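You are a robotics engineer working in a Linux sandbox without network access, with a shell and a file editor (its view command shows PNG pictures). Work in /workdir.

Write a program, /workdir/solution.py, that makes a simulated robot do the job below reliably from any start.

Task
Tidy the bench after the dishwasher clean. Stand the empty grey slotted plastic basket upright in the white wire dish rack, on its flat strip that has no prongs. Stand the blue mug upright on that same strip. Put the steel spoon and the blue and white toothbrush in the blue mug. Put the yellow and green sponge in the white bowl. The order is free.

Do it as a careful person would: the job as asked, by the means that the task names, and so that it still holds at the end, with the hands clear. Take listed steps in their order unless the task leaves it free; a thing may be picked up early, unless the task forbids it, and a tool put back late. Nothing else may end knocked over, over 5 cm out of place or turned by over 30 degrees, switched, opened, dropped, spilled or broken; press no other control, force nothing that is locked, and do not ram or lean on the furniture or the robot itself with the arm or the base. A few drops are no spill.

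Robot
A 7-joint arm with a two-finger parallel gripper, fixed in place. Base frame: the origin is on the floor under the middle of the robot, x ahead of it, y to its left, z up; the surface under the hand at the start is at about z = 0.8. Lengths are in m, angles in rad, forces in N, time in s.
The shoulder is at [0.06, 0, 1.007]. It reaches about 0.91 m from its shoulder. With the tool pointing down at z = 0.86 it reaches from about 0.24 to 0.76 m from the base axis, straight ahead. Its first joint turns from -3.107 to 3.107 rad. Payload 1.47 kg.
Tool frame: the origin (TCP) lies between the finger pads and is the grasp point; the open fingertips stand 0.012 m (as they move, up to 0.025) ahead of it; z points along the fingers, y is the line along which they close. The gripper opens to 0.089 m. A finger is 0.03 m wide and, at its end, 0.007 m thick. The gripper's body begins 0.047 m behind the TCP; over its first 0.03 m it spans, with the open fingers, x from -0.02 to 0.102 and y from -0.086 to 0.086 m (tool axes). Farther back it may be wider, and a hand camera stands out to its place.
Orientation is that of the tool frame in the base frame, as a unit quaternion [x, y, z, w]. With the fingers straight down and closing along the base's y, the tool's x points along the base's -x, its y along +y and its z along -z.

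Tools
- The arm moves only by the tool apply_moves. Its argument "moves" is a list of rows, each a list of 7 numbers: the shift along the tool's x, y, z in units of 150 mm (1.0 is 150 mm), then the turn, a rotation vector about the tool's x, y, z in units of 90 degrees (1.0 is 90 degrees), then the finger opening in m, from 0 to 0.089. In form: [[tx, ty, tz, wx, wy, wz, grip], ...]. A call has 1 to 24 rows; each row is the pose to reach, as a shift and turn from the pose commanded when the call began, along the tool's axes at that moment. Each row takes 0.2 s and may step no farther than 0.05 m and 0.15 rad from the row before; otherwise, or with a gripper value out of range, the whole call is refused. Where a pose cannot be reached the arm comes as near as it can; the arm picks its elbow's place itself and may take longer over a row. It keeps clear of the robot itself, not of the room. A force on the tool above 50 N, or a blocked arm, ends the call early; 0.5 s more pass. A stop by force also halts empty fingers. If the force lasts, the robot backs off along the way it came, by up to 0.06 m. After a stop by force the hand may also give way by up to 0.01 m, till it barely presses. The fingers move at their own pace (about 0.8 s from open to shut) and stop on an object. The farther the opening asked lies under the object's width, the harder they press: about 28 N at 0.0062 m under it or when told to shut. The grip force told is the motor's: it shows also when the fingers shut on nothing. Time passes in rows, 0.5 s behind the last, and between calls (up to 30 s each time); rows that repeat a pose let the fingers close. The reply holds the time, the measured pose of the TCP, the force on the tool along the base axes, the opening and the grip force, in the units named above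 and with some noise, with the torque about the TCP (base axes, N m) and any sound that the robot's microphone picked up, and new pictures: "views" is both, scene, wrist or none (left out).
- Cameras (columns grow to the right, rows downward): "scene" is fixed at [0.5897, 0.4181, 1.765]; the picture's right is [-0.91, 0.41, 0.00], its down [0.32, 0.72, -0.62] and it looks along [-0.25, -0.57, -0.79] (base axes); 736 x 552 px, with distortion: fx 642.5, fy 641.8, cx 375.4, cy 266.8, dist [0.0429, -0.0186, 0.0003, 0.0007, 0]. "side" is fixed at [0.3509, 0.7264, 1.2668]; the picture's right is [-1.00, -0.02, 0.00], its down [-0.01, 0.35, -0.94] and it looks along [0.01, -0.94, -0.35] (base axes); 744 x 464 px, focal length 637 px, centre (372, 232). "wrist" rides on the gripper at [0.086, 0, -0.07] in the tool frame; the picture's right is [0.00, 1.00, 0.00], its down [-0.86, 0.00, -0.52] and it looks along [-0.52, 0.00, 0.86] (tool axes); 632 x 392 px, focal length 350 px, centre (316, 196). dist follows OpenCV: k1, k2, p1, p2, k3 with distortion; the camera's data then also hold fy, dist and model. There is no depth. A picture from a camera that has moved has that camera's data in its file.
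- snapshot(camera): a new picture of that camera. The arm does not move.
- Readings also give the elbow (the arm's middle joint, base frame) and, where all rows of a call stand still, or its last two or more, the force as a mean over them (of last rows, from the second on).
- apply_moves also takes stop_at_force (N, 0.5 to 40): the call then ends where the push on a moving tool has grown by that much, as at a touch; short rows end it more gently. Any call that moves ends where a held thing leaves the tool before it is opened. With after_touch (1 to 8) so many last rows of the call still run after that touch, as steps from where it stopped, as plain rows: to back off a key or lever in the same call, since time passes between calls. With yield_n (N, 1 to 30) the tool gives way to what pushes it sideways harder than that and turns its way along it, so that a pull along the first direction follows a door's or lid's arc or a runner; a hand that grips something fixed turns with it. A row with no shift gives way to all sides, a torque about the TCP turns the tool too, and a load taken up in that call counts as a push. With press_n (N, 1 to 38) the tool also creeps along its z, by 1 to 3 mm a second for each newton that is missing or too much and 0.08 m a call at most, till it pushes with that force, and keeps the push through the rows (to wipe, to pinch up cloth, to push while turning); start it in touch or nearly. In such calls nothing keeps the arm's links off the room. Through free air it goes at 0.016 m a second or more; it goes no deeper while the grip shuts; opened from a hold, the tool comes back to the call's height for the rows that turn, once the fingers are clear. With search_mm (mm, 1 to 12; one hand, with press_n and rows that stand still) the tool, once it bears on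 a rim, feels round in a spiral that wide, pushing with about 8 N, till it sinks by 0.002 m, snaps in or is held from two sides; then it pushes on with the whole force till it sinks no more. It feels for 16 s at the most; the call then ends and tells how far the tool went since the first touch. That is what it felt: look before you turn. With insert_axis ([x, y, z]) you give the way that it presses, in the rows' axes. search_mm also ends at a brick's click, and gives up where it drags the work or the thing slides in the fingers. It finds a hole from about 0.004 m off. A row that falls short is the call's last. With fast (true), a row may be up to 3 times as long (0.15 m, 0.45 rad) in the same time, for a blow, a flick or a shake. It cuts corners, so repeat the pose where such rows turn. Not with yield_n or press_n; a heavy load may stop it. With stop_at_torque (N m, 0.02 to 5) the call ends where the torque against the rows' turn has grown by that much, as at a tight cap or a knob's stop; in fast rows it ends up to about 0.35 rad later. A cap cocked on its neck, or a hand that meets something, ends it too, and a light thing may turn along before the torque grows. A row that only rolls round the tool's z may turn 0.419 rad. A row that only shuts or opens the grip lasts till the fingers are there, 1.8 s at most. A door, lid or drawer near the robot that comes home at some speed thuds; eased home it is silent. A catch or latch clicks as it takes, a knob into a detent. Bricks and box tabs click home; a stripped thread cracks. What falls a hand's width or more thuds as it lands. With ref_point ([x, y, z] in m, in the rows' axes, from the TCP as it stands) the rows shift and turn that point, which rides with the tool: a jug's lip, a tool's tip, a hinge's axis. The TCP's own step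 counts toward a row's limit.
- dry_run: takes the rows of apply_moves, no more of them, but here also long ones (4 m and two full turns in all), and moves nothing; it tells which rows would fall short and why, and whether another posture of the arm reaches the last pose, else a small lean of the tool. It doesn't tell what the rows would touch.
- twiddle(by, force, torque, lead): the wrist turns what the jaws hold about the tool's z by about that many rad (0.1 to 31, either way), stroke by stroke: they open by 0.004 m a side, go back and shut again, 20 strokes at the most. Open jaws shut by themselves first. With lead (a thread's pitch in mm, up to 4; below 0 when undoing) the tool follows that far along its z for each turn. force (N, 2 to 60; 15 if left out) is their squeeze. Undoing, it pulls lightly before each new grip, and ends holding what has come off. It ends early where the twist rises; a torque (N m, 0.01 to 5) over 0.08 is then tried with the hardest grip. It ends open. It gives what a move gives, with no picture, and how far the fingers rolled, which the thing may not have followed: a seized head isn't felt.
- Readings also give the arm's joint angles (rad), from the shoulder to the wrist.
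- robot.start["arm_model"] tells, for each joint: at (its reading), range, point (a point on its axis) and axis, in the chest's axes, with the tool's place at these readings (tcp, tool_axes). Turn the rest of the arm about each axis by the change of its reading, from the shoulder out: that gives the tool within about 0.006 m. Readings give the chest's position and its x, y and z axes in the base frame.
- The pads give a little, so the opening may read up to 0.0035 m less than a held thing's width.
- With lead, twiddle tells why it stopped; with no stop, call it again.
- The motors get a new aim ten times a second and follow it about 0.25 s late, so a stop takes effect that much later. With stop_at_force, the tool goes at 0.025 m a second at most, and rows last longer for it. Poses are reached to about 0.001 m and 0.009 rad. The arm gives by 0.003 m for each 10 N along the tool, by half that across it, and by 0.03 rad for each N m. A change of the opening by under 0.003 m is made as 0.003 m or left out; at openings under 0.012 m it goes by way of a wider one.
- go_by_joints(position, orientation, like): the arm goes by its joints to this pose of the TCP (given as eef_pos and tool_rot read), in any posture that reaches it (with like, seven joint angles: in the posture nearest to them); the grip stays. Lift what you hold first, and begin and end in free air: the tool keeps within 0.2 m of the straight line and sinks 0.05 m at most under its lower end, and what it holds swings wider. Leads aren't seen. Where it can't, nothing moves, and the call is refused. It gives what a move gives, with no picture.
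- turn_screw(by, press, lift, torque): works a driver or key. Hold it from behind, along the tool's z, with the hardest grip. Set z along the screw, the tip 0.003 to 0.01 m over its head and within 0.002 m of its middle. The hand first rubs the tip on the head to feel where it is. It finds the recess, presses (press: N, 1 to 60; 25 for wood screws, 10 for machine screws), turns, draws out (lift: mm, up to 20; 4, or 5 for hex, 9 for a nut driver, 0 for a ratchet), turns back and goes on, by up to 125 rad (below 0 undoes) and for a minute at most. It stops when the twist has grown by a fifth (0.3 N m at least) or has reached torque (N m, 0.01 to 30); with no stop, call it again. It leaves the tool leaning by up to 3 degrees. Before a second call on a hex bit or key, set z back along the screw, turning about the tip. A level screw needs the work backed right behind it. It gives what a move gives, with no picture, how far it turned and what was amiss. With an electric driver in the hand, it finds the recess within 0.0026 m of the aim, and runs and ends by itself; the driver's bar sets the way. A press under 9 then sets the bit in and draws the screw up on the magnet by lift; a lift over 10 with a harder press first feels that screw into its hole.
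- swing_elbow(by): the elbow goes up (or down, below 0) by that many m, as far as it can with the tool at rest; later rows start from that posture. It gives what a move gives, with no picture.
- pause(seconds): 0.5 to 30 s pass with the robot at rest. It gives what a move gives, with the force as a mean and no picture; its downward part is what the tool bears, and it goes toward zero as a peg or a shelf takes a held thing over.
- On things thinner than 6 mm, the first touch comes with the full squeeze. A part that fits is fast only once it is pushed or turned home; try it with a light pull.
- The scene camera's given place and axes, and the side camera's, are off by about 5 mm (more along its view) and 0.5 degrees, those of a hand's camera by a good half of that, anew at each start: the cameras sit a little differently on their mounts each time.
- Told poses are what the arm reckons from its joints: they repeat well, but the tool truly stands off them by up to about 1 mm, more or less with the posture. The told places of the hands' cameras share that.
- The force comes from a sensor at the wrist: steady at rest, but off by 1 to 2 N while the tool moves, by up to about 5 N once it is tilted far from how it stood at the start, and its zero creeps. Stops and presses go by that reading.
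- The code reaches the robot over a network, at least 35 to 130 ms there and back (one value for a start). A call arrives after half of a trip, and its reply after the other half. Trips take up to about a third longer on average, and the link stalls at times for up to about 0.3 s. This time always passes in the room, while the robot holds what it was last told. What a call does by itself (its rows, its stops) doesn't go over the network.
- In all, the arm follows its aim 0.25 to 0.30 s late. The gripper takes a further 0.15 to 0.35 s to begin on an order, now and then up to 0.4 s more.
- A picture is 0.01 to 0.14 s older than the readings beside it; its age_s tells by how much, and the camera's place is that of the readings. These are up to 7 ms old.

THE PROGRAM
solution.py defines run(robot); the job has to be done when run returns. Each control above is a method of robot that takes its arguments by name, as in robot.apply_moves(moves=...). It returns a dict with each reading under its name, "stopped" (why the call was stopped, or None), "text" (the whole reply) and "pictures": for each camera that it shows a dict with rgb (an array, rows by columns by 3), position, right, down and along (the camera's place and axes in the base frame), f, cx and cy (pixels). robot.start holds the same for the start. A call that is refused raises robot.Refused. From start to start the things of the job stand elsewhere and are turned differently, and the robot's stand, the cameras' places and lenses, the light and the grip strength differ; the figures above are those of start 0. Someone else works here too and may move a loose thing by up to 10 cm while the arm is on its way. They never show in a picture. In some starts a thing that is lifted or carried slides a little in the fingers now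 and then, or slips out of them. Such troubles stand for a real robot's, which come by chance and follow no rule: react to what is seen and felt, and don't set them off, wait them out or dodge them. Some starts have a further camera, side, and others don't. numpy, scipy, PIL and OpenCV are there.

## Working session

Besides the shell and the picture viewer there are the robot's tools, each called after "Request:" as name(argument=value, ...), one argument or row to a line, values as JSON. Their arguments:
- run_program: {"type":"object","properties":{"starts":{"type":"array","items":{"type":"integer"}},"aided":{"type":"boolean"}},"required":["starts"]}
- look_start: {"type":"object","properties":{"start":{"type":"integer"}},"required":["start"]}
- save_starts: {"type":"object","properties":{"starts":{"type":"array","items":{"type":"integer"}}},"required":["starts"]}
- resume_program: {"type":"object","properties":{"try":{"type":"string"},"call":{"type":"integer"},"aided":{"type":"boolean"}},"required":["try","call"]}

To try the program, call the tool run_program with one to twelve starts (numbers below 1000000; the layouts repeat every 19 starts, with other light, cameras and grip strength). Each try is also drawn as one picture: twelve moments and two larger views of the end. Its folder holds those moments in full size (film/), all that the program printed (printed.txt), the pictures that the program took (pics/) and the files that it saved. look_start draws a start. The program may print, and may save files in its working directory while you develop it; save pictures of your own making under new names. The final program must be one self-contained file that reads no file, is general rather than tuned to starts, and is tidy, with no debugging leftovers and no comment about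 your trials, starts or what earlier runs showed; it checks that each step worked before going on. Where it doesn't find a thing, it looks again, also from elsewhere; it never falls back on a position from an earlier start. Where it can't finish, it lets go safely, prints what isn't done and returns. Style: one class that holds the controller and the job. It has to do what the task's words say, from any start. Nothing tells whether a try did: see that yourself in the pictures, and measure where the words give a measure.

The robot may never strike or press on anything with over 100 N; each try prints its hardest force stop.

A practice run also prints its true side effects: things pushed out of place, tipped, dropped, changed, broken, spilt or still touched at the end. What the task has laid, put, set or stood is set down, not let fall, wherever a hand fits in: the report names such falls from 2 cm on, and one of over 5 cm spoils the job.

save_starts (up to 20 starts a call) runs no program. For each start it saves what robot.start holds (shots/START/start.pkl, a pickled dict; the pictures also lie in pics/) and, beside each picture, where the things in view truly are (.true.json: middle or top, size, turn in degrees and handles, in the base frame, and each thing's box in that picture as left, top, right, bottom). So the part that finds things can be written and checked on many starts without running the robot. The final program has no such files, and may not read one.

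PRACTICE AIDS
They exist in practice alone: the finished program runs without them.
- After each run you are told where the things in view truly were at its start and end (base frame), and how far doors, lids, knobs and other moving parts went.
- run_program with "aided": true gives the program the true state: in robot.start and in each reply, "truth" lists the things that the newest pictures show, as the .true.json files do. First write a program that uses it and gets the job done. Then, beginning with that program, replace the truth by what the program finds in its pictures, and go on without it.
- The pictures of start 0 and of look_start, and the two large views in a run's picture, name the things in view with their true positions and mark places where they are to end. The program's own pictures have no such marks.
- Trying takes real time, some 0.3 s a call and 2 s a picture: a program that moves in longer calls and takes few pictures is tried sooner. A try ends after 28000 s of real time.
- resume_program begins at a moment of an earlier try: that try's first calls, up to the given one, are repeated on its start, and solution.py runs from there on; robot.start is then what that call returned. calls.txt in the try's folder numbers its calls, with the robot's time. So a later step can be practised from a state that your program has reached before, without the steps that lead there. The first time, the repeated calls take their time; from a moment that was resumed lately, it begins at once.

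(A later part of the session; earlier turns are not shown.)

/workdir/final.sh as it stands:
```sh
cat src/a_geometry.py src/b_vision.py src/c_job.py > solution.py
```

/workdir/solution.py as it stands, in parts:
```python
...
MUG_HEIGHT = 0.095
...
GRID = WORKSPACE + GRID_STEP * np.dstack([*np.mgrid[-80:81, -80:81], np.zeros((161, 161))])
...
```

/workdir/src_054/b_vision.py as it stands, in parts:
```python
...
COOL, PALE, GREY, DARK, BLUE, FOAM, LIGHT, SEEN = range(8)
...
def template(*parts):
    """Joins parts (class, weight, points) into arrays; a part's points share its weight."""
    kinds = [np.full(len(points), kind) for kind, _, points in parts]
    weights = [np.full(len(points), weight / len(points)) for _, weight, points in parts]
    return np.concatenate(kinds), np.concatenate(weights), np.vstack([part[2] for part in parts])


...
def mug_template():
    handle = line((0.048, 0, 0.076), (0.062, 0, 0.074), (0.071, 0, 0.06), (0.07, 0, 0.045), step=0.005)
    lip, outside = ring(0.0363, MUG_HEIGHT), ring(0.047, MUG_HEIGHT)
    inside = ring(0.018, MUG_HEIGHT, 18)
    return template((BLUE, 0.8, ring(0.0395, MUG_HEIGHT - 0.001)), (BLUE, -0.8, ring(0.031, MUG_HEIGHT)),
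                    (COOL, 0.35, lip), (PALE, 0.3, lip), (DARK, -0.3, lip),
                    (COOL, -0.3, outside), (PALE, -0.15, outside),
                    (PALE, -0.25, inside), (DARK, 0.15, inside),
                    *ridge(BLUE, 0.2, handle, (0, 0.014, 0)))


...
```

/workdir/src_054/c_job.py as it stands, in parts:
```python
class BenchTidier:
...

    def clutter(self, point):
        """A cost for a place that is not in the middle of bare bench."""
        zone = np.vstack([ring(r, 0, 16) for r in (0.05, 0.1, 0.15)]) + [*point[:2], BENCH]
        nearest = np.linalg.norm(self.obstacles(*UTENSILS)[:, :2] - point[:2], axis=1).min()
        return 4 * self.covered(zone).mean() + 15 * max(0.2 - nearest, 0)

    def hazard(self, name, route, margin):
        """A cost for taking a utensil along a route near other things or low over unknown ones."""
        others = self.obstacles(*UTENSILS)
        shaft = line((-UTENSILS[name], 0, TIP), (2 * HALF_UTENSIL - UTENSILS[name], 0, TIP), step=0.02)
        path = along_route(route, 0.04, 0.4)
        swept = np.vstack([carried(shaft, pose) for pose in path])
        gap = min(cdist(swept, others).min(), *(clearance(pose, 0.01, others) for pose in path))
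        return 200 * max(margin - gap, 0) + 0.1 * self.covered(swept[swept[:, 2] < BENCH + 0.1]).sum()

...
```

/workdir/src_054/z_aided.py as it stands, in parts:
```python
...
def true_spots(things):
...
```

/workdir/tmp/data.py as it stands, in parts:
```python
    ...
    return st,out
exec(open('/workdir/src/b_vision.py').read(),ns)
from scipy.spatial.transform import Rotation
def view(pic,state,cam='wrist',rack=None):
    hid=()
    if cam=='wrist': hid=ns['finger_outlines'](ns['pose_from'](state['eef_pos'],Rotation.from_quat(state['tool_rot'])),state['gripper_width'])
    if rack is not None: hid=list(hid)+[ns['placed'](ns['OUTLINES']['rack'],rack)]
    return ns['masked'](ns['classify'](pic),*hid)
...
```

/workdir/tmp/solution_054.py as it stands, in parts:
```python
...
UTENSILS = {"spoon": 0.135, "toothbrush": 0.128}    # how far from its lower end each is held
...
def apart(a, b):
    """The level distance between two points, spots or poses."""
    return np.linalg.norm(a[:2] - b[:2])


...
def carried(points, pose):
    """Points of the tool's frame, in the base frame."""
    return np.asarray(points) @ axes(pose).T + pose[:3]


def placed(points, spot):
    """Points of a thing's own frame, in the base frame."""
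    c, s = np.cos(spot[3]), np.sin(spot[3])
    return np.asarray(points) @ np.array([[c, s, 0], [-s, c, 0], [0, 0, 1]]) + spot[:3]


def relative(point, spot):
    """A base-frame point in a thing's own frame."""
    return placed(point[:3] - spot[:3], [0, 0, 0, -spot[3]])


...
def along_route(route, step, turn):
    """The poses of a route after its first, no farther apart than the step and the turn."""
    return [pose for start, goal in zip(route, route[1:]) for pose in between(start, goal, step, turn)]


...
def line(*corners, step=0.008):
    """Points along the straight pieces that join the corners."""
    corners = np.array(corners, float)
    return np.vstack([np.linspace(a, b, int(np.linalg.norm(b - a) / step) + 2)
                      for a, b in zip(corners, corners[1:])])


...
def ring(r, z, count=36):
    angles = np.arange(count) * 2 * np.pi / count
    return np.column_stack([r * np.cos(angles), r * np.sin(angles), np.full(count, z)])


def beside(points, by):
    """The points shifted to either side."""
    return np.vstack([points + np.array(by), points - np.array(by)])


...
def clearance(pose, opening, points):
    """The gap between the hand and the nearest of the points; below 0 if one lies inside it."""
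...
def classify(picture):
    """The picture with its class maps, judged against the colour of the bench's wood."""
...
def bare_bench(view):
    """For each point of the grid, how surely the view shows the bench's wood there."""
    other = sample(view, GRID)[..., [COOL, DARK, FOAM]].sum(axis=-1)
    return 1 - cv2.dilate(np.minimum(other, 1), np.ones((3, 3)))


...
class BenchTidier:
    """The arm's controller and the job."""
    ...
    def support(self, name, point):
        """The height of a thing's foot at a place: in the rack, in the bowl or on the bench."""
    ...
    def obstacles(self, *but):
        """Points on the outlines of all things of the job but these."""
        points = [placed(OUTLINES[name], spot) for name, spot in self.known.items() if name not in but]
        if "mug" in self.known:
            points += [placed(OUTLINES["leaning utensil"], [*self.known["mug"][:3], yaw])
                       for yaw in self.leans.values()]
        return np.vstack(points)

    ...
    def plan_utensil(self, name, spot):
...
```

```bash
cd /workdir && cat > tmp/cupplan.py <<'E'
# replans the utensil routes on logged states and measures the gaps to the true clutter
import sys,os,glob,json,pickle,importlib.util; sys.path.insert(0,'/workdir/tmp')
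import cv2; cv2.setNumThreads(1)
import numpy as np, data
from multiprocessing import Pool
def load(f):
    spec=importlib.util.spec_from_file_location('m'+str(abs(hash(f))),f); m=importlib.util.module_from_spec(spec); spec.loader.exec_module(m); return m
S=load(sys.argv[1])
class R: pass
CUP={}
for f in glob.glob('shots/*/pics/*.true.json'):
    for t in json.load(open(f))['things']:
        if t['name']=='measuring cup': CUP[int(f.split('/')[1])%19]=t
def states(d):
    c='tmp/st_'+d[5:]+'.pkl'
    if os.path.exists(c): return pickle.load(open(c,'rb'))
    st,log=pickle.load(open(d+'/log.pkl','rb')); T=data.true_spots(st['truth']); last=st
    bare=S.bare_bench(S.classify(st['pictures']['scene'])); out=[]; seen=set()
    grips={int(l[1:].split()[0]):l.split()[3] for l in open(d+'/debug.txt') if '] grip spoon' in l or '] grip toothbrush' in l}
    snap=None
    for i,(n,k,r) in enumerate(log):
        if 'gripper_width' in r: last=r
        for cam,p in r.get('pictures',{}).items():
            if last['gripper_width']>.08:
                bare=np.maximum(bare,S.bare_bench(data.view(p,last,cam)))
                T.update(data.true_spots(r.get('truth',[])))
                if last['eef_pos'][2]>1.05: snap=(bare.copy(),dict(T))
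        if i+1 in grips: out.append((grips[i+1],*snap))
    st={k:v for k,v in st.items()}
    pickle.dump((st,out),open(c,'wb')); return st,out
def one(d):
    s=int(d.split('start')[1]); st,sts=states(d); res=[]
    if s%19 not in CUP: return res
    t=CUP[s%19]; c=np.r_[t['centre'][:2],.8,np.radians(t['yaw'])]
    cup=S.placed(np.vstack([S.ring(.04,.055)-[.03,0,0],S.ring(.04,.03)-[.03,0,0],S.beside(S.line((.01,0,.053),(.07,0,.053),step=.004),[0,.009,0])]),c)
    r=R(); r.start=st; j=S.BenchTidier(r)
    for name,bare,T in sts:
        if len(T)<7 or T[name][2]>.81: continue
        j.bare=bare; j.known={k:v for k,v in T.items() if not (k in S.UTENSILS and j.support.__func__ and S.apart(v,T['mug'])<.06)}; j.leans={}
        try: route=j.plan_utensil(name,T[name])
        except RuntimeError: continue
        path=S.along_route(route[2:-2],.01,.08); shaft=S.line((-S.UTENSILS[name]-.008,0,S.PINCH),(.06,0,S.PINCH),step=.01)
        sw=np.vstack([S.carried(shaft,p) for p in path]); oth=j.obstacles(*S.UTENSILS)
        up=route[4]; rel=np.abs(S.relative(up,T['rack'])[:2])-[.207,.157]
        res.append((d[5:],name,S.cdist(sw,cup).min(),min(S.clearance(p,.01,cup) for p in path),S.cdist(sw[:len(sw)//2],oth).min(),rel.max(),S.apart(up,T['bowl']),S.relative(up,T['rack'])[1],up[:2]))
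    return res
if __name__=='__main__':
    ds=[os.path.dirname(f) for f in sorted(glob.glob('runs/0[345]*/log.pkl')) if int(f[5:8]) in (36,37,47,49,50,53,55)]
    with Pool(2) as P: res=sum(P.map(one,ds,1),[])
    pickle.dump(res,open(sys.argv[2],'wb'))
    a=np.array([r[2:8] for r in res]); np.set_printoptions(precision=3,suppress=True)
    print(len(res),'cols: shaft-cup hand-cup shaft-known up-rack up-bowl up-across')
    for q in (0,3,10,25,50): print(q,np.percentile(a,q,axis=0))
    for r in sorted(res,key=lambda r:r[2])[:8]: print(r[0],r[1],np.array(r[2:8]),r[8])
E
time OMP_NUM_THREADS=1 OPENBLAS_NUM_THREADS=1 timeout 570 python3 tmp/cupplan.py tmp/solution_054.py tmp/cp_old.pkl
```

```text
66 cols: shaft-cup hand-cup shaft-known up-rack up-bowl up-across
0 [ 0.003  0.049  0.003  0.056  0.27  -0.124]
3 [ 0.008  0.051  0.013  0.135  0.27  -0.122]
10 [ 0.092  0.106  0.046  0.141  0.282 -0.11 ]
25 [ 0.125  0.112  0.082  0.212  0.294 -0.084]
50 [ 0.174  0.153  0.104  0.301  0.308 -0.046]
055_start151 toothbrush [0.003 0.063 0.178 0.466 0.353 0.067] [0.557 0.053]
036_start1049 toothbrush [0.008 0.049 0.158 0.505 0.326 0.068] [0.558 0.042]
037_start99 toothbrush [0.008 0.049 0.152 0.505 0.326 0.068] [0.558 0.042]
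036_start92 toothbrush [0.07  0.112 0.174 0.402 0.333 0.008] [0.498 0.039]
053_start1056 toothbrush [ 0.081  0.052  0.245  0.491  0.49  -0.124] [0.274 0.384]
037_start106 toothbrush [ 0.081  0.052  0.245  0.491  0.49  -0.124] [0.274 0.384]
037_start100 toothbrush [0.091 0.136 0.173 0.383 0.319 0.009] [ 0.499 -0.03 ]
037_start102 spoon [ 0.093  0.107  0.104  0.379  0.323 -0.001] [0.37  0.393]
real	1m0.457s
user	1m43.833s
sys	0m12.568s
```

```bash
cd /workdir && python3 - <<'E'
p='src/c_job.py'; s=open(p).read()
old=s[s.index('    def clutter(self, point):'):s.index('    def hazard(self')]
new='''    def clutter(self, point):
        """A cost for a place that is near the bench's edge or any bulky thing, known or not."""
        bulky = GRID[cv2.dilate(self.bare, np.ones((7, 7))) < 0.5]
        others = np.vstack([self.obstacles(*UTENSILS), bulky])
        return 15 * max(0.2 - cdist(others[:, :2], [point[:2]]).min(), 0)

'''
open(p,'w').write(s.replace(old,new))
E
sh final.sh; time OMP_NUM_THREADS=1 OPENBLAS_NUM_THREADS=1 timeout 570 python3 tmp/cupplan.py solution.py tmp/cp_new.pkl; python3 - <<'E'
import pickle,numpy as np
np.set_printoptions(precision=3,suppress=True)
o=pickle.load(open('/workdir/tmp/cp_old.pkl','rb')); n=pickle.load(open('/workdir/tmp/cp_new.pkl','rb'))
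for a,b in zip(o,n):
    if np.linalg.norm(a[8]-b[8])>.01 or a[4]<.03: print(a[0],a[1],np.array(a[2:8]),a[8],'->',np.array(b[2:8]),b[8])
E
```

```text
66 cols: shaft-cup hand-cup shaft-known up-rack up-bowl up-across
0 [ 0.067  0.055  0.003  0.056  0.27  -0.122]
3 [ 0.079  0.095  0.013  0.135  0.27  -0.111]
10 [ 0.114  0.11   0.046  0.141  0.28  -0.108]
25 [ 0.134  0.121  0.082  0.197  0.293 -0.085]
50 [ 0.194  0.161  0.104  0.261  0.31  -0.055]
055_start151 toothbrush [0.067 0.097 0.137 0.379 0.278 0.069] [ 0.559 -0.034]
053_start1056 toothbrush [ 0.079  0.055  0.237  0.416  0.43  -0.11 ] [0.338 0.341]
037_start106 toothbrush [ 0.079  0.055  0.239  0.416  0.43  -0.11 ] [0.338 0.341]
037_start107 toothbrush [0.092 0.135 0.164 0.382 0.318 0.009] [ 0.499 -0.031]
037_start100 spoon [0.094 0.104 0.078 0.373 0.312 0.008] [ 0.498 -0.04 ]
036_start92 spoon [0.102 0.109 0.099 0.362 0.303 0.01 ] [ 0.5   -0.001]
037_start102 toothbrush [ 0.107  0.118  0.224  0.473  0.449 -0.085] [0.244 0.4  ]
037_start107 spoon [0.121 0.112 0.107 0.343 0.295 0.004] [ 0.494 -0.07 ]
036_start1013 spoon [0.137 0.116 0.103 0.323 0.303 0.012] [0.454 0.398] -> [ 0.222  0.167  0.103  0.236  0.318 -0.055] [0.468 0.289]
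036_start1013 toothbrush [ 0.176  0.194  0.167  0.378  0.435 -0.111] [0.327 0.35 ] -> [ 0.223  0.233  0.167  0.302  0.393 -0.108] [0.384 0.298]
036_start1032 spoon [0.137 0.116 0.103 0.323 0.303 0.012] [0.454 0.398] -> [ 0.222  0.167  0.103  0.236  0.318 -0.055] [0.468 0.289]
036_start1032 toothbrush [ 0.176  0.194  0.167  0.378  0.435 -0.111] [0.327 0.35 ] -> [ 0.223  0.233  0.167  0.302  0.393 -0.108] [0.384 0.298]
036_start1049 spoon [ 0.182  0.133  0.105  0.288  0.282 -0.026] [ 0.464 -0.175] -> [ 0.232  0.162  0.103  0.22   0.313 -0.063] [ 0.427 -0.243]
036_start1049 toothbrush [0.008 0.049 0.158 0.505 0.326 0.068] [0.558 0.042] -> [ 0.193  0.161  0.143  0.175  0.278 -0.021] [ 0.469 -0.288]
036_start1051 spoon [ 0.166  0.137  0.105  0.323  0.351 -0.048] [0.412 0.356] -> [ 0.222  0.167  0.103  0.236  0.318 -0.055] [0.468 0.289]
036_start1051 spoon [0.122 0.112 0.105 0.339 0.314 0.012] [0.442 0.41 ] -> [ 0.173  0.166  0.104  0.25   0.321 -0.052] [0.459 0.301]
036_start92 toothbrush [0.07  0.112 0.174 0.402 0.333 0.008] [0.498 0.039] -> [0.136 0.107 0.157 0.325 0.281 0.008] [ 0.498 -0.038]
037_start100 toothbrush [0.091 0.136 0.173 0.383 0.319 0.009] [ 0.499 -0.03 ] -> [ 0.263  0.228  0.137  0.167  0.295 -0.065] [ 0.425 -0.246]
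037_start101 spoon [0.137 0.116 0.103 0.324 0.304 0.013] [0.454 0.398] -> [ 0.222  0.167  0.103  0.236  0.319 -0.054] [0.468 0.289]
037_start102 spoon [ 0.093  0.107  0.104  0.379  0.323 -0.001] [0.37  0.393] -> [ 0.191  0.151  0.105  0.295  0.322 -0.058] [0.388 0.293]
037_start103 spoon [ 0.302  0.207  0.011  0.056  0.376 -0.115] [ 0.375 -0.307] -> [ 0.302  0.207  0.011  0.056  0.376 -0.115] [ 0.375 -0.307]
037_start106 toothbrush [ 0.081  0.052  0.245  0.491  0.49  -0.124] [0.274 0.384] -> [ 0.079  0.055  0.239  0.416  0.43  -0.11 ] [0.338 0.341]
037_start107 toothbrush [ 0.165  0.183  0.164  0.306  0.279 -0.003] [ 0.487 -0.107] -> [0.092 0.135 0.164 0.382 0.318 0.009] [ 0.499 -0.031]
037_start99 toothbrush [0.008 0.049 0.152 0.505 0.326 0.068] [0.558 0.042] -> [ 0.193  0.161  0.143  0.175  0.278 -0.021] [ 0.469 -0.288]
049_start5 spoon [ 0.293  0.292  0.013  0.187  0.285 -0.053] [ 0.437 -0.227] -> [ 0.293  0.292  0.013  0.187  0.285 -0.053] [ 0.437 -0.227]
049_start5 spoon [ 0.332  0.309  0.003  0.141  0.315 -0.085] [ 0.405 -0.273] -> [ 0.332  0.309  0.003  0.141  0.315 -0.085] [ 0.405 -0.273]
053_start1056 spoon [ 0.225  0.181  0.105  0.258  0.368 -0.122] [0.441 0.221] -> [ 0.181  0.154  0.107  0.333  0.384 -0.109] [0.397 0.283]
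053_start1056 spoon [ 0.229  0.179  0.058  0.222  0.308 -0.07 ] [0.503 0.232] -> [ 0.203  0.169  0.059  0.315  0.378 -0.111] [0.408 0.269]
053_start1056 toothbrush [ 0.081  0.052  0.245  0.491  0.49  -0.124] [0.274 0.384] -> [ 0.079  0.055  0.237  0.416  0.43  -0.11 ] [0.338 0.341]
055_start151 toothbrush [0.003 0.063 0.178 0.466 0.353 0.067] [0.557 0.053] -> [0.067 0.097 0.137 0.379 0.278 0.069] [ 0.559 -0.034]
real	0m32.014s
user	1m2.355s
sys	0m0.338s
```

```bash
cd /workdir && export OMP_NUM_THREADS=1 OPENBLAS_NUM_THREADS=1; timeout 200 python3 tmp/shifttest.py "runs/0[234]*_start*/log.pkl" 6 2>&1 | tail -19 | tr '\n' '|'; echo; python3 - <<'E'
p='/workdir/src/b_vision.py'; s=open(p).read()
old='''    return template((BLUE, 0.8, ring(0.0395, MUG_HEIGHT - 0.001)), (BLUE, -0.8, ring(0.031, MUG_HEIGHT)),
                    (COOL, 0.35, lip), (PALE, 0.3, lip), (DARK, -0.3, lip),
'''
new='''    return template((BLUE, 0.8, ring(0.0395, MUG_HEIGHT - 0.001)),
                    (BLUE, -0.8, ring(0.031, MUG_HEIGHT)),
                    (COOL, 0.35, lip), (PALE, 0.3, lip), (DARK, -0.3, lip),
'''
assert old in s; open(p,'w').write(s.replace(old,new))
E
sh final.sh; python3 -c "import solution"; awk 'length>104' solution.py; grep -n "covered\|self.bare" solution.py
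```

```text
0 114 . s1 . s0 s1 .|1 115 . . . s0 . s0|2 2 . . s1 s0 . .|3 3 s0 . . . . .|4 99 s0 s0 . . . .|5 5 . . s0 s0 . .|6 101 . s1 s1 s0 . .|7 7 . s0 . . . .|8 103 s0 . s0 . . .|9 9 . . s0 s0 s0 .|10 105 s0 s0 . . s0 .|11 11 . . . . . .|12 12 s0 . s0 . s0 .|13 108 s1 . . . . .|14 14 s0 . . s0 s0 .|15 15 s0 . s1 s1 s0 s1|16 16 . . . s0 s0 .|17 17 s1 F0(5,0.67) s0 s0 s0 .|18 94 s0 F0(1,0.66) s0 . s0 .|
548:        self.bare = bare_bench(self.overview)   # where some picture has shown the bench's wood
724:        self.bare = np.maximum(self.bare, bare_bench(view))
827:    def covered(self, points):
830:        return 1 - self.bare[tuple(np.clip(cells, 0, len(GRID) - 1).T)]
841:        bulky = GRID[cv2.dilate(self.bare, np.ones((7, 7))) < 0.5]
852:        return 200 * max(margin - gap, 0) + 0.1 * self.covered(swept[swept[:, 2] < BENCH + 0.1]).sum()
```

Request:
run_program(
  starts=[169,170,171,172,173,174,175,176,177,178,179,180],
  aided=false,
)

```text
start 169: the program ran to its end; ended at 308 s after 170 calls; force stops 0; side effects: none; picture: runs/056_start169/film.png
truly, at the start (base frame, m): cutlery basket middle [0.529, -0.152, 0.891], turned -95.0 degrees; drainer top [0.407, -0.52, 0.824], turned -90.0 degrees; used mug middle [0.296, -0.049, 0.847], turned -98.0 degrees; spoon middle [0.369, -0.216, 0.809], turned -4.0 degrees; toothbrush middle [0.296, -0.154, 0.808], turned -9.0 degrees; sponge middle [0.628, 0.037, 0.816]; used cereal bowl middle [0.72, -0.16, 0.834], turned -90.0 degrees; measuring cup middle [0.574, 0.207, 0.828], turned -125.0 degrees
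truly, at the end (base frame, m): cutlery basket middle [0.409, -0.562, 0.915], turned -180.0 degrees; drainer top [0.407, -0.52, 0.824], turned -90.0 degrees; used mug middle [0.417, -0.397, 0.871], turned -66.0 degrees; spoon middle [0.391, -0.4, 0.907], turned 53.0 degrees; toothbrush middle [0.422, -0.401, 0.915], turned -92.0 degrees; sponge middle [0.72, -0.16, 0.841]; used cereal bowl middle [0.72, -0.16, 0.834], turned -90.0 degrees; lid middle [0.87, -0.05, 1.027], turned -90.0 degrees; mug middle [0.83, -0.1, 1.427], turned -140.0 degrees; measuring cup middle [0.574, 0.207, 0.828], turned -125.0 degrees
truly, parts that move: spray bottle trigger turns from 0 (shut) to 20 (open) degrees: -0 at the start, -0 to -0 on the way, -0 at the end; kitchen scale tare button slides from 0 (shut) to 2 (open) mm: -0 at the start, -0 to -0 on the way, -0 at the end; left bench drawer slides from 0 (shut) to 420 (open) mm: 0 at the start, 0 to 0 on the way, 0 at the end; right bench drawer slides from 0 (shut) to 420 (open) mm: 0 at the start, 0 to 0 on the way, 0 at the end

start 170: the program ran to its end; ended at 378 s after 194 calls; force stops 0; side effects: none; picture: runs/056_start170/film.png
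truly, at the start (base frame, m): cutlery basket middle [0.529, -0.252, 0.891], turned -95.0 degrees; drainer top [0.407, -0.62, 0.824], turned -90.0 degrees; used mug middle [0.352, 0.038, 0.847], turned 55.0 degrees; spoon middle [0.369, -0.316, 0.809], turned -4.0 degrees; toothbrush middle [0.288, -0.123, 0.808], turned 14.0 degrees; sponge middle [0.581, -0.067, 0.816]; used cereal bowl middle [0.72, -0.26, 0.834], turned -90.0 degrees; measuring cup middle [0.574, 0.107, 0.828], turned -125.0 degrees
truly, at the end (base frame, m): cutlery basket middle [0.409, -0.656, 0.915], turned -179.0 degrees; drainer top [0.407, -0.62, 0.824], turned -90.0 degrees; used mug middle [0.42, -0.491, 0.871], turned -54.0 degrees; spoon middle [0.402, -0.502, 0.907], turned 76.0 degrees; toothbrush middle [0.428, -0.493, 0.915], turned -79.0 degrees; sponge middle [0.716, -0.256, 0.842]; used cereal bowl middle [0.72, -0.26, 0.834], turned -90.0 degrees; measuring cup middle [0.574, 0.107, 0.828], turned -125.0 degrees
truly, parts that move: kitchen scale tare button slides from 0 (shut) to 2 (open) mm: -0 at the start, -0 to -0 on the way, -0 at the end; spray bottle trigger turns from 0 (shut) to 20 (open) degrees: -0 at the start, -0 to -0 on the way, -0 at the end; left bench drawer slides from 0 (shut) to 420 (open) mm: 0 at the start, 0 to 0 on the way, 0 at the end; right bench drawer slides from 0 (shut) to 420 (open) mm: 0 at the start, 0 to 0 on the way, 0 at the end

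start 171: the program ran to its end; ended at 343 s after 190 calls; force stops 0; side effects: none; picture: runs/056_start171/film.png
truly, at the start (base frame, m): cutlery basket middle [0.529, -0.202, 0.891], turned -95.0 degrees; drainer top [0.407, -0.57, 0.824], turned -90.0 degrees; used mug middle [0.349, 0.114, 0.847], turned -55.0 degrees; spoon middle [0.369, -0.266, 0.809], turned -4.0 degrees; toothbrush middle [0.309, -0.174, 0.808], turned -27.0 degrees; sponge middle [0.558, -0.043, 0.816]; used cereal bowl middle [0.718, -0.065, 0.834], turned 175.0 degrees
truly, at the end (base frame, m): cutlery basket middle [0.401, -0.615, 0.915], turned 180.0 degrees; drainer top [0.407, -0.57, 0.824], turned -90.0 degrees; used mug middle [0.412, -0.447, 0.871], turned -62.0 degrees; spoon middle [0.394, -0.457, 0.907], turned 78.0 degrees; toothbrush middle [0.402, -0.442, 0.919], turned -91.0 degrees; sponge middle [0.714, -0.066, 0.841]; used cereal bowl middle [0.718, -0.065, 0.834], turned 175.0 degrees; measuring cup middle [0.574, 0.157, 0.828], turned -125.0 degrees; lid middle [0.87, -0.1, 1.027], turned -90.0 degrees; mug middle [0.83, -0.15, 1.427], turned -140.0 degrees
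truly, parts that move: kitchen scale tare button slides from 0 (shut) to 2 (open) mm: -0 at the start, -0 to -0 on the way, -0 at the end; spray bottle trigger turns from 0 (shut) to 20 (open) degrees: -0 at the start, -0 to -0 on the way, -0 at the end; left bench drawer slides from 0 (shut) to 420 (open) mm: 0 at the start, 0 to 0 on the way, 0 at the end; right bench drawer slides from 0 (shut) to 420 (open) mm: 0 at the start, 0 to 0 on the way, 0 at the end

start 172: the program ran to its end; ended at 370 s after 202 calls; force stops 0; side effects: none; picture: runs/056_start172/film.png
truly, at the start (base frame, m): cutlery basket middle [0.587, 0.302, 0.891], turned -50.0 degrees; drainer top [0.761, -0.044, 0.824], turned -45.0 degrees; used mug middle [0.22, 0.321, 0.847], turned -85.0 degrees; spoon middle [0.52, 0.144, 0.809], turned 41.0 degrees; toothbrush middle [0.386, 0.184, 0.808], turned -44.0 degrees; sponge middle [0.534, 0.523, 0.816]; used cereal bowl middle [0.726, 0.466, 0.834], turned -45.0 degrees; measuring cup middle [0.365, 0.588, 0.828], turned -80.0 degrees
truly, at the end (base frame, m): cutlery basket middle [0.792, -0.078, 0.915], turned -135.0 degrees; drainer top [0.761, -0.044, 0.824], turned -45.0 degrees; used mug middle [0.678, 0.05, 0.871], turned -19.0 degrees; spoon middle [0.677, 0.034, 0.907], turned 130.0 degrees; toothbrush middle [0.669, 0.048, 0.919], turned -42.0 degrees; sponge middle [0.724, 0.463, 0.841]; used cereal bowl middle [0.726, 0.466, 0.834], turned -45.0 degrees
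truly, parts that move: kitchen scale tare button slides from 0 (shut) to 2 (open) mm: -0 at the start, -0 to -0 on the way, -0 at the end; spray bottle trigger turns from 0 (shut) to 20 (open) degrees: -0 at the start, -0 to -0 on the way, -0 at the end; left bench drawer slides from 0 (shut) to 420 (open) mm: 0 at the start, 0 to 0 on the way, 0 at the end; right bench drawer slides from 0 (shut) to 420 (open) mm: 0 at the start, 0 to 0 on the way, 0 at the end

start 173: the program ran to its end; ended at 334 s after 174 calls; force stops 0; side effects: none; picture: runs/056_start173/film.png
truly, at the start (base frame, m): cutlery basket middle [0.623, 0.337, 0.891], turned -50.0 degrees; drainer top [0.797, -0.009, 0.824], turned -45.0 degrees; used mug middle [0.281, 0.442, 0.847], turned -5.0 degrees; spoon middle [0.555, 0.179, 0.809], turned 41.0 degrees; toothbrush middle [0.451, 0.204, 0.808], turned 71.0 degrees; sponge middle [0.578, 0.451, 0.816]; used cereal bowl middle [0.763, 0.467, 0.834], turned -45.0 degrees; measuring cup middle [0.401, 0.623, 0.828], turned -80.0 degrees
truly, at the end (base frame, m): cutlery basket middle [0.824, -0.037, 0.915], turned -135.0 degrees; drainer top [0.797, -0.009, 0.824], turned -45.0 degrees; used mug middle [0.712, 0.085, 0.871], turned -21.0 degrees; spoon middle [0.714, 0.073, 0.907], turned 135.0 degrees; toothbrush middle [0.704, 0.086, 0.919], turned -41.0 degrees; sponge middle [0.769, 0.471, 0.842]; used cereal bowl middle [0.763, 0.467, 0.834], turned -45.0 degrees
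truly, parts that move: left bench drawer slides from 0 (shut) to 420 (open) mm: 0 at the start, 0 to 0 on the way, 0 at the end; spray bottle trigger turns from 0 (shut) to 20 (open) degrees: -0 at the start, -0 to -0 on the way, -0 at the end; kitchen scale tare button slides from 0 (shut) to 2 (open) mm: -0 at the start, -0 to -0 on the way, -0 at the end; right bench drawer slides from 0 (shut) to 420 (open) mm: 0 at the start, 0 to 0 on the way, 0 at the end

start 174: the program ran to its end; ended at 385 s after 202 calls; force stops 0; side effects: none; picture: runs/056_start174/film.png
truly, at the start (base frame, m): cutlery basket middle [0.552, 0.337, 0.891], turned -50.0 degrees; drainer top [0.726, -0.009, 0.824], turned -45.0 degrees; used mug middle [0.201, 0.445, 0.847], turned -97.0 degrees; spoon middle [0.484, 0.179, 0.809], turned 41.0 degrees; toothbrush middle [0.376, 0.39, 0.808], turned 67.0 degrees; sponge middle [0.552, 0.556, 0.816]; used cereal bowl middle [0.693, 0.467, 0.834], turned -45.0 degrees
truly, at the end (base frame, m): cutlery basket middle [0.755, -0.038, 0.915], turned -135.0 degrees; drainer top [0.726, -0.009, 0.824], turned -45.0 degrees; used mug middle [0.644, 0.084, 0.871], turned -26.0 degrees; spoon middle [0.649, 0.075, 0.907], turned 137.0 degrees; toothbrush middle [0.634, 0.082, 0.918], turned -45.0 degrees; sponge middle [0.688, 0.465, 0.842]; used cereal bowl middle [0.693, 0.467, 0.834], turned -45.0 degrees
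truly, parts that move: kitchen scale tare button slides from 0 (shut) to 2 (open) mm: -0 at the start, -0 to -0 on the way, -0 at the end; spray bottle trigger turns from 0 (shut) to 20 (open) degrees: -0 at the start, -0 to -0 on the way, -0 at the end; left bench drawer slides from 0 (shut) to 420 (open) mm: 0 at the start, 0 to 0 on the way, 0 at the end; right bench drawer slides from 0 (shut) to 420 (open) mm: 0 at the start, 0 to 0 on the way, 0 at the end

start 175: the program ran to its end; ended at 414 s after 221 calls; force stops 0; side effects: none; picture: runs/056_start175/film.png
truly, at the start (base frame, m): cutlery basket middle [0.529, -0.302, 0.891], turned -95.0 degrees; drainer top [0.407, -0.67, 0.824], turned -90.0 degrees; used mug middle [0.323, -0.04, 0.847], turned -75.0 degrees; spoon middle [0.369, -0.366, 0.809], turned -4.0 degrees; toothbrush middle [0.287, -0.189, 0.808], turned 11.0 degrees; sponge middle [0.586, -0.184, 0.816]; used cereal bowl middle [0.74, -0.229, 0.834], turned -83.0 degrees; measuring cup middle [0.574, 0.057, 0.828], turned -125.0 degrees
truly, at the end (base frame, m): cutlery basket middle [0.404, -0.712, 0.915], turned 180.0 degrees; drainer top [0.407, -0.67, 0.824], turned -90.0 degrees; used mug middle [0.413, -0.542, 0.871], turned -63.0 degrees; spoon middle [0.429, -0.538, 0.907], turned 158.0 degrees; toothbrush middle [0.422, -0.51, 0.915], turned 9.0 degrees; sponge middle [0.741, -0.23, 0.841]; used cereal bowl middle [0.74, -0.229, 0.834], turned -83.0 degrees; measuring cup middle [0.574, 0.057, 0.828], turned -125.0 degrees; baking soda lid middle [0.8, 0.08, 0.895], turned -90.0 degrees
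truly, parts that move: spray bottle trigger turns from 0 (shut) to 20 (open) degrees: -0 at the start, -0 to -0 on the way, -0 at the end; left bench drawer slides from 0 (shut) to 420 (open) mm: 0 at the start, 0 to 0 on the way, 0 at the end; kitchen scale tare button slides from 0 (shut) to 2 (open) mm: -0 at the start, -0 to -0 on the way, -0 at the end; right bench drawer slides from 0 (shut) to 420 (open) mm: 0 at the start, 0 to 0 on the way, 0 at the end

start 176: the program ran to its end; ended at 392 s after 216 calls; force stops 0; side effects: none; picture: runs/056_start176/film.png
truly, at the start (base frame, m): cutlery basket middle [0.529, -0.252, 0.891], turned -95.0 degrees; drainer top [0.407, -0.62, 0.824], turned -90.0 degrees; used mug middle [0.385, 0.092, 0.847], turned -156.0 degrees; spoon middle [0.369, -0.316, 0.809], turned -4.0 degrees; toothbrush middle [0.324, -0.225, 0.808], turned 19.0 degrees; sponge middle [0.533, -0.118, 0.816]; used cereal bowl middle [0.72, -0.26, 0.834], turned -90.0 degrees
truly, at the end (base frame, m): cutlery basket middle [0.407, -0.661, 0.915], turned -180.0 degrees; drainer top [0.407, -0.62, 0.824], turned -90.0 degrees; used mug middle [0.413, -0.493, 0.871], turned -68.0 degrees; spoon middle [0.432, -0.482, 0.907], turned 173.0 degrees; toothbrush middle [0.417, -0.477, 0.919], turned -2.0 degrees; sponge middle [0.716, -0.257, 0.842]; used cereal bowl middle [0.721, -0.26, 0.834], turned -90.0 degrees; measuring cup middle [0.574, 0.107, 0.828], turned -125.0 degrees
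truly, parts that move: kitchen scale tare button slides from 0 (shut) to 2 (open) mm: -0 at the start, -0 to -0 on the way, -0 at the end; spray bottle trigger turns from 0 (shut) to 20 (open) degrees: -0 at the start, -0 to -0 on the way, -0 at the end

start 177: the program ran to its end; ended at 304 s after 167 calls; force stops 0; side effects: none; picture: runs/056_start177/film.png
truly, at the start (base frame, m): cutlery basket middle [0.588, 0.302, 0.891], turned -50.0 degrees; drainer top [0.761, -0.044, 0.824], turned -45.0 degrees; used mug middle [0.334, 0.317, 0.847], turned -77.0 degrees; spoon middle [0.52, 0.144, 0.809], turned 41.0 degrees; toothbrush middle [0.42, 0.128, 0.808], turned 61.0 degrees; sponge middle [0.499, 0.339, 0.816]; used cereal bowl middle [0.756, 0.423, 0.834], turned -133.0 degrees
truly, at the end (base frame, m): cutlery basket middle [0.789, -0.078, 0.915], turned -135.0 degrees; drainer top [0.761, -0.044, 0.824], turned -45.0 degrees; used mug middle [0.675, 0.048, 0.871], turned -22.0 degrees; spoon middle [0.668, 0.03, 0.907], turned 119.0 degrees; toothbrush middle [0.664, 0.049, 0.92], turned -46.0 degrees; sponge middle [0.758, 0.424, 0.841]; used cereal bowl middle [0.756, 0.423, 0.834], turned -133.0 degrees
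truly, parts that move: kitchen scale tare button slides from 0 (shut) to 2 (open) mm: -0 at the start, -0 to -0 on the way, -0 at the end; spray bottle trigger turns from 0 (shut) to 20 (open) degrees: -0 at the start, -0 to -0 on the way, -0 at the end; left bench drawer slides from 0 (shut) to 420 (open) mm: 0 at the start, 0 to 0 on the way, 0 at the end; right bench drawer slides from 0 (shut) to 420 (open) mm: 0 at the start, 0 to 0 on the way, 0 at the end

start 178: the program ran to its end; ended at 326 s after 172 calls; force stops 0; side effects: none; picture: runs/056_start178/film.png
truly, at the start (base frame, m): cutlery basket middle [0.552, 0.267, 0.891], turned -50.0 degrees; drainer top [0.726, -0.08, 0.824], turned -45.0 degrees; used mug middle [0.156, 0.396, 0.847], turned -11.0 degrees; spoon middle [0.484, 0.109, 0.809], turned 41.0 degrees; toothbrush middle [0.358, 0.151, 0.808], turned -139.0 degrees; sponge middle [0.551, 0.478, 0.816]; used cereal bowl middle [0.693, 0.396, 0.834], turned -45.0 degrees
truly, at the end (base frame, m): cutlery basket middle [0.755, -0.107, 0.915], turned -135.0 degrees; drainer top [0.726, -0.08, 0.824], turned -45.0 degrees; used mug middle [0.644, 0.016, 0.871], turned -30.0 degrees; spoon middle [0.643, 0.001, 0.908], turned 120.0 degrees; toothbrush middle [0.642, 0.021, 0.917], turned -45.0 degrees; sponge middle [0.687, 0.395, 0.841]; used cereal bowl middle [0.693, 0.396, 0.834], turned -45.0 degrees
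truly, parts that move: kitchen scale tare button slides from 0 (shut) to 2 (open) mm: -0 at the start, -0 to -0 on the way, -0 at the end; spray bottle trigger turns from 0 (shut) to 20 (open) degrees: -0 at the start, -0 to -0 on the way, -0 at the end; left bench drawer slides from 0 (shut) to 420 (open) mm: 0 at the start, 0 to 0 on the way, 0 at the end; detergent flap release slides from 0 (shut) to 3 (open) mm: -0 at the start, -0 to -0 on the way, -0 at the end

start 179: the program ran to its end; ended at 332 s after 173 calls; force stops 0; side effects: none; picture: runs/056_start179/film.png
truly, at the start (base frame, m): cutlery basket middle [0.529, -0.202, 0.891], turned -95.0 degrees; drainer top [0.407, -0.57, 0.824], turned -90.0 degrees; used mug middle [0.461, -0.054, 0.847], turned -162.0 degrees; spoon middle [0.369, -0.266, 0.809], turned -4.0 degrees; toothbrush middle [0.303, -0.094, 0.808], turned 87.0 degrees; sponge middle [0.607, -0.067, 0.816]; used cereal bowl middle [0.741, -0.22, 0.834], turned 178.0 degrees
truly, at the end (base frame, m): cutlery basket middle [0.408, -0.613, 0.915], turned 180.0 degrees; drainer top [0.407, -0.57, 0.824], turned -90.0 degrees; used mug middle [0.414, -0.446, 0.871], turned -70.0 degrees; spoon middle [0.397, -0.454, 0.907], turned 70.0 degrees; toothbrush middle [0.427, -0.445, 0.915], turned -74.0 degrees; sponge middle [0.742, -0.22, 0.841]; used cereal bowl middle [0.741, -0.22, 0.834], turned 178.0 degrees; measuring cup middle [0.574, 0.157, 0.828], turned -125.0 degrees; lid middle [0.87, -0.1, 1.027], turned -90.0 degrees
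truly, parts that move: kitchen scale tare button slides from 0 (shut) to 2 (open) mm: -0 at the start, -0 to -0 on the way, -0 at the end; spray bottle trigger turns from 0 (shut) to 20 (open) degrees: -0 at the start, -0 to -0 on the way, -0 at the end; left bench drawer slides from 0 (shut) to 420 (open) mm: 0 at the start, 0 to 0 on the way, 0 at the end; right bench drawer slides from 0 (shut) to 420 (open) mm: 0 at the start, 0 to 0 on the way, 0 at the end

start 180: the program ran to its end; ended at 308 s after 166 calls; force stops 0; side effects: none; picture: runs/056_start180/film.png
truly, at the start (base frame, m): cutlery basket middle [0.552, 0.337, 0.891], turned -50.0 degrees; drainer top [0.726, -0.009, 0.824], turned -45.0 degrees; used mug middle [0.307, 0.249, 0.847], turned 67.0 degrees; spoon middle [0.484, 0.179, 0.809], turned 41.0 degrees; toothbrush middle [0.396, 0.087, 0.808], turned -41.0 degrees; sponge middle [0.439, 0.487, 0.816]; used cereal bowl middle [0.664, 0.508, 0.834], turned 137.0 degrees; measuring cup middle [0.33, 0.623, 0.828], turned -80.0 degrees; left bench drawer middle [0.394, 0.37, 0.674], slid to 0.0 (shut 0.0, open 0.42)
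truly, at the end (base frame, m): cutlery basket middle [0.757, -0.035, 0.915], turned -135.0 degrees; drainer top [0.726, -0.009, 0.824], turned -45.0 degrees; used mug middle [0.647, 0.094, 0.871], turned -1.0 degrees; spoon middle [0.642, 0.07, 0.907], turned 117.0 degrees; toothbrush middle [0.654, 0.095, 0.916], turned -34.0 degrees; sponge middle [0.664, 0.508, 0.841]; used cereal bowl middle [0.664, 0.508, 0.834], turned 137.0 degrees
truly, parts that move: left bench drawer slides from 0 (shut) to 420 (open) mm: 0 at the start, 0 to 0 on the way, 0 at the end; spray bottle trigger turns from 0 (shut) to 20 (open) degrees: -0 at the start, -0 to -0 on the way, -0 at the end; right bench drawer slides from 0 (shut) to 420 (open) mm: 0 at the start, 0 to 0 on the way, 0 at the end; kitchen scale tare button slides from 0 (shut) to 2 (open) mm: -0 at the start, -0 to -0 on the way, -0 at the end
```

```bash
cd /workdir; for d in runs/056_*; do echo $d "$(cat $d/printed.txt | tr '\n' ' ')" $(grep -c pause $d/calls.txt) $(wc -l < $d/calls.txt); done; cmp solution.py runs/056_start169/solution.py && echo same; ls runs/056_start175
```

```text
runs/056_start169  0 170
runs/056_start170  1 194
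runs/056_start171  0 190
runs/056_start172  1 202
runs/056_start173  0 174
runs/056_start174  1 202
runs/056_start175  2 221
runs/056_start176  2 216
runs/056_start177  0 167
runs/056_start178  0 172
runs/056_start179  0 173
runs/056_start180  0 166
same
calls.txt
film
film.png
pics
printed.txt
solution.py
```

View /workdir/runs/056_start175/film.png

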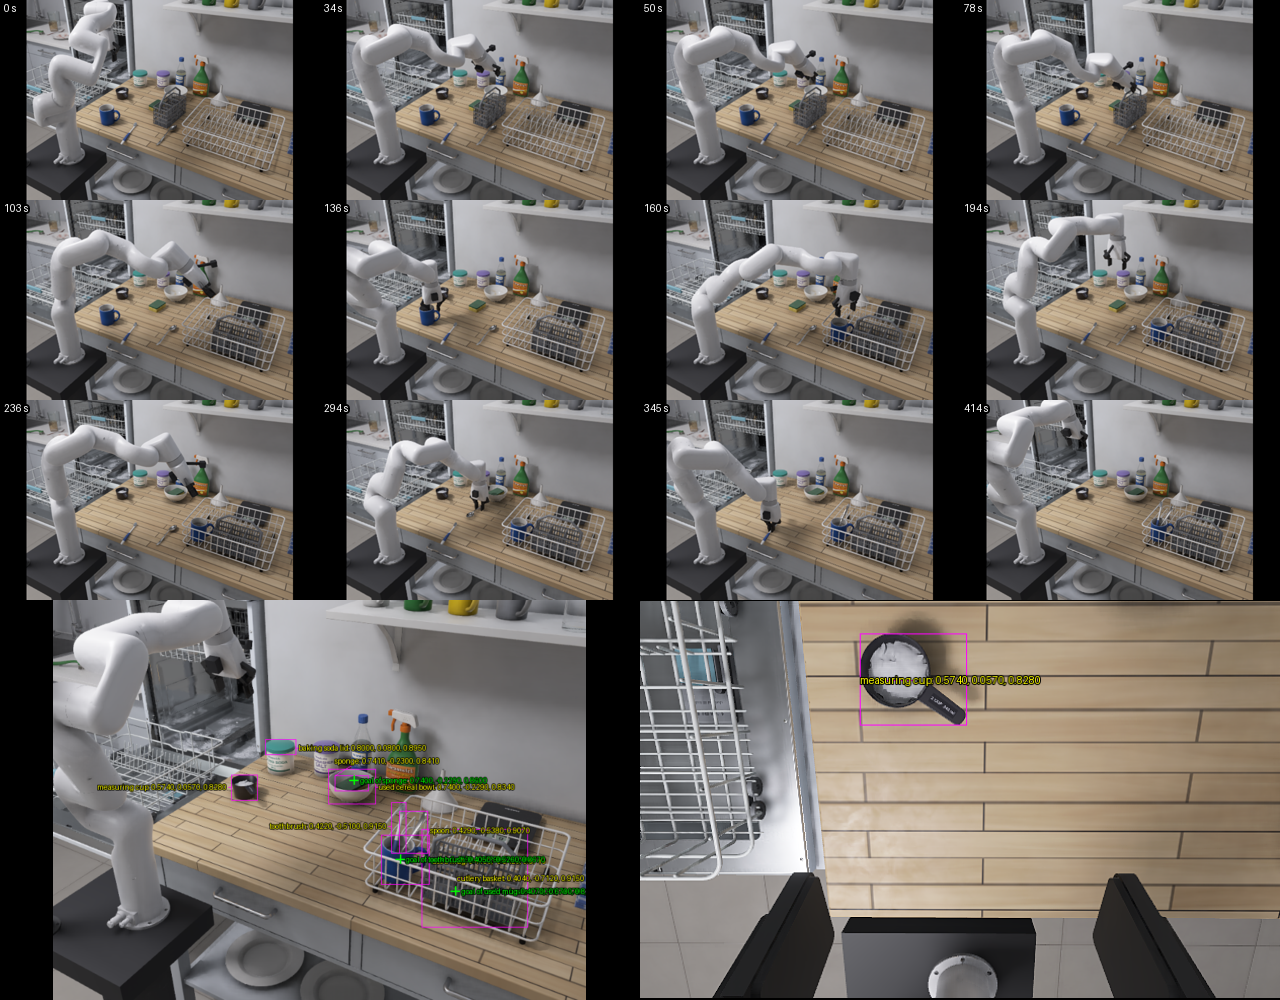

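```bash
cd /workdir; ls runs/056_start175/pics | grep png | tail -12; ls runs/056_start175/film; cat tmp/sheet.py; for s in 170 171 172 174 175 176; do echo == $s; grep -n -B2 -A1 pause runs/056_start$s/calls.txt | cut -c1-220; done
```

```text
208_wrist.png
210_wrist.png
216_wrist.png
229_wrist.png
232_wrist.png
236_wrist.png
239_wrist.png
242_wrist.png
245_wrist.png
248_wrist.png
252_wrist.png
255_wrist.png
00_0s.png
01_34s.png
02_50s.png
03_78s.png
04_103s.png
05_136s.png
06_160s.png
07_194s.png
08_236s.png
09_294s.png
10_345s.png
11_414s.png
import sys,cv2,numpy as np
out,d,*ns=sys.argv[1:]
ims=[]
for n in ns:
    im=cv2.resize(cv2.imread(f'{d}/pics/{n}.png'),(632,392)); cv2.putText(im,n,(5,20),0,.7,(0,255,255),2); ims.append(im)
while len(ims)%2: ims.append(ims[0]*0)
cv2.imwrite(out,np.vstack([np.hstack(ims[i:i+2]) for i in range(0,len(ims),2)]))
== 170
16-16 44.9 s apply_moves
17-17 50.7 s apply_moves
18:18 52.4 s pause
19-19 54.3 s apply_moves
== 171
== 172
142-142 272.5 s apply_moves
143-143 274.6 s apply_moves
144:144 276.2 s pause
145-145 278.1 s apply_moves
== 174
115-115 229.0 s apply_moves
116-116 230.8 s apply_moves
117:117 232.4 s pause
118-118 234.3 s apply_moves
== 175
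16-16 44.9 s apply_moves
17-17 46.5 s apply_moves
18:18 48.1 s pause
19-19 49.9 s apply_moves
--
129-129 256.0 s apply_moves
130-130 261.0 s apply_moves
131:131 262.6 s pause
132-132 264.2 s apply_moves
== 176
18-18 43.0 s apply_moves
19-19 44.9 s apply_moves
20:20 46.4 s pause
21-21 48.0 s apply_moves
--
125-125 245.7 s apply_moves
126-126 246.9 s apply_moves
127:127 248.5 s pause
128-128 250.3 s apply_moves
```

```bash
cd /workdir; grep -n "pause" solution.py; wc -l solution.py; grep -n "open(\|truth\|imwrite\|pickle" solution.py; tail -5 runs/056_start175/calls.txt | cut -c1-250
```

```text
641:        self.state = self.robot.pause(seconds=1)
1326 solution.py
217 407.0 s apply_moves
218 407.1 s snapshot
219 411.5 s apply_moves
220 412.7 s go_by_joints
221 413.5 s apply_moves
```

```bash
cd /workdir; python3 tmp/sheet.py tmp/s175_end.png runs/056_start175 239_wrist 242_wrist 245_wrist 248_wrist 252_wrist 255_wrist; sed -n 625,665p solution.py
```

```text
        """One call of apply_moves through the poses; returns why it stopped, if it did."""
        start = self.here()
        turn = axes(start)
        rows = [[*((pose[:3] - start[:3]) @ turn / 0.15),
                 *(Rotation.from_matrix(turn.T @ axes(pose)).as_rotvec() / (np.pi / 2)),
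                 self.opening] for pose in poses]
        self.state = self.robot.apply_moves(moves=np.array(rows).tolist(), **options)
        end, stopped = self.here(), self.state["stopped"]
        reached = np.argmin([np.linalg.norm(pose[:3] - end[:3]) for pose in poses])
        self.trail += poses[:reached + 1]
        if self.holding and (not self.gripped() or "left the tool" in (stopped or "")):
            self.check_hold()
        return stopped

    def check_hold(self):
        """Lets the fingers settle, and stops the step if they have indeed lost their thing."""
        self.state = self.robot.pause(seconds=1)
        if not self.gripped():
            name, self.holding, pose = self.holding, None, self.here()
            self.known[name] = np.r_[pose[:2], self.support(name, pose), self.known[name][3]]
            raise RuntimeError(f"the {name} slipped from the fingers")

    def move(self, *goals, step=0.03):
        """Goes through free air, by way of each of the goals."""
        poses = along_route([self.here(), *goals], step, min(0.14, 5 * step))
        for first in range(0, len(poses), 24):
            rows = poses[first:first + 24]
            stopped = self.send(rows)
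            if stopped or np.linalg.norm(self.here()[:3] - rows[-1][:3]) > 0.012:
                raise RuntimeError(f"the arm stopped short ({stopped})")

    def feel(self, goal, step=0.005, force=5):
        """Goes slowly toward the goal; returns whether something was touched on the way."""
        while True:
            poses = between(self.here(), goal, step, 0.03)
            if self.send(poses[:24], stop_at_force=force):
                return True
            if len(poses) <= 24:
                return False

    def fingers(self, opening):
```

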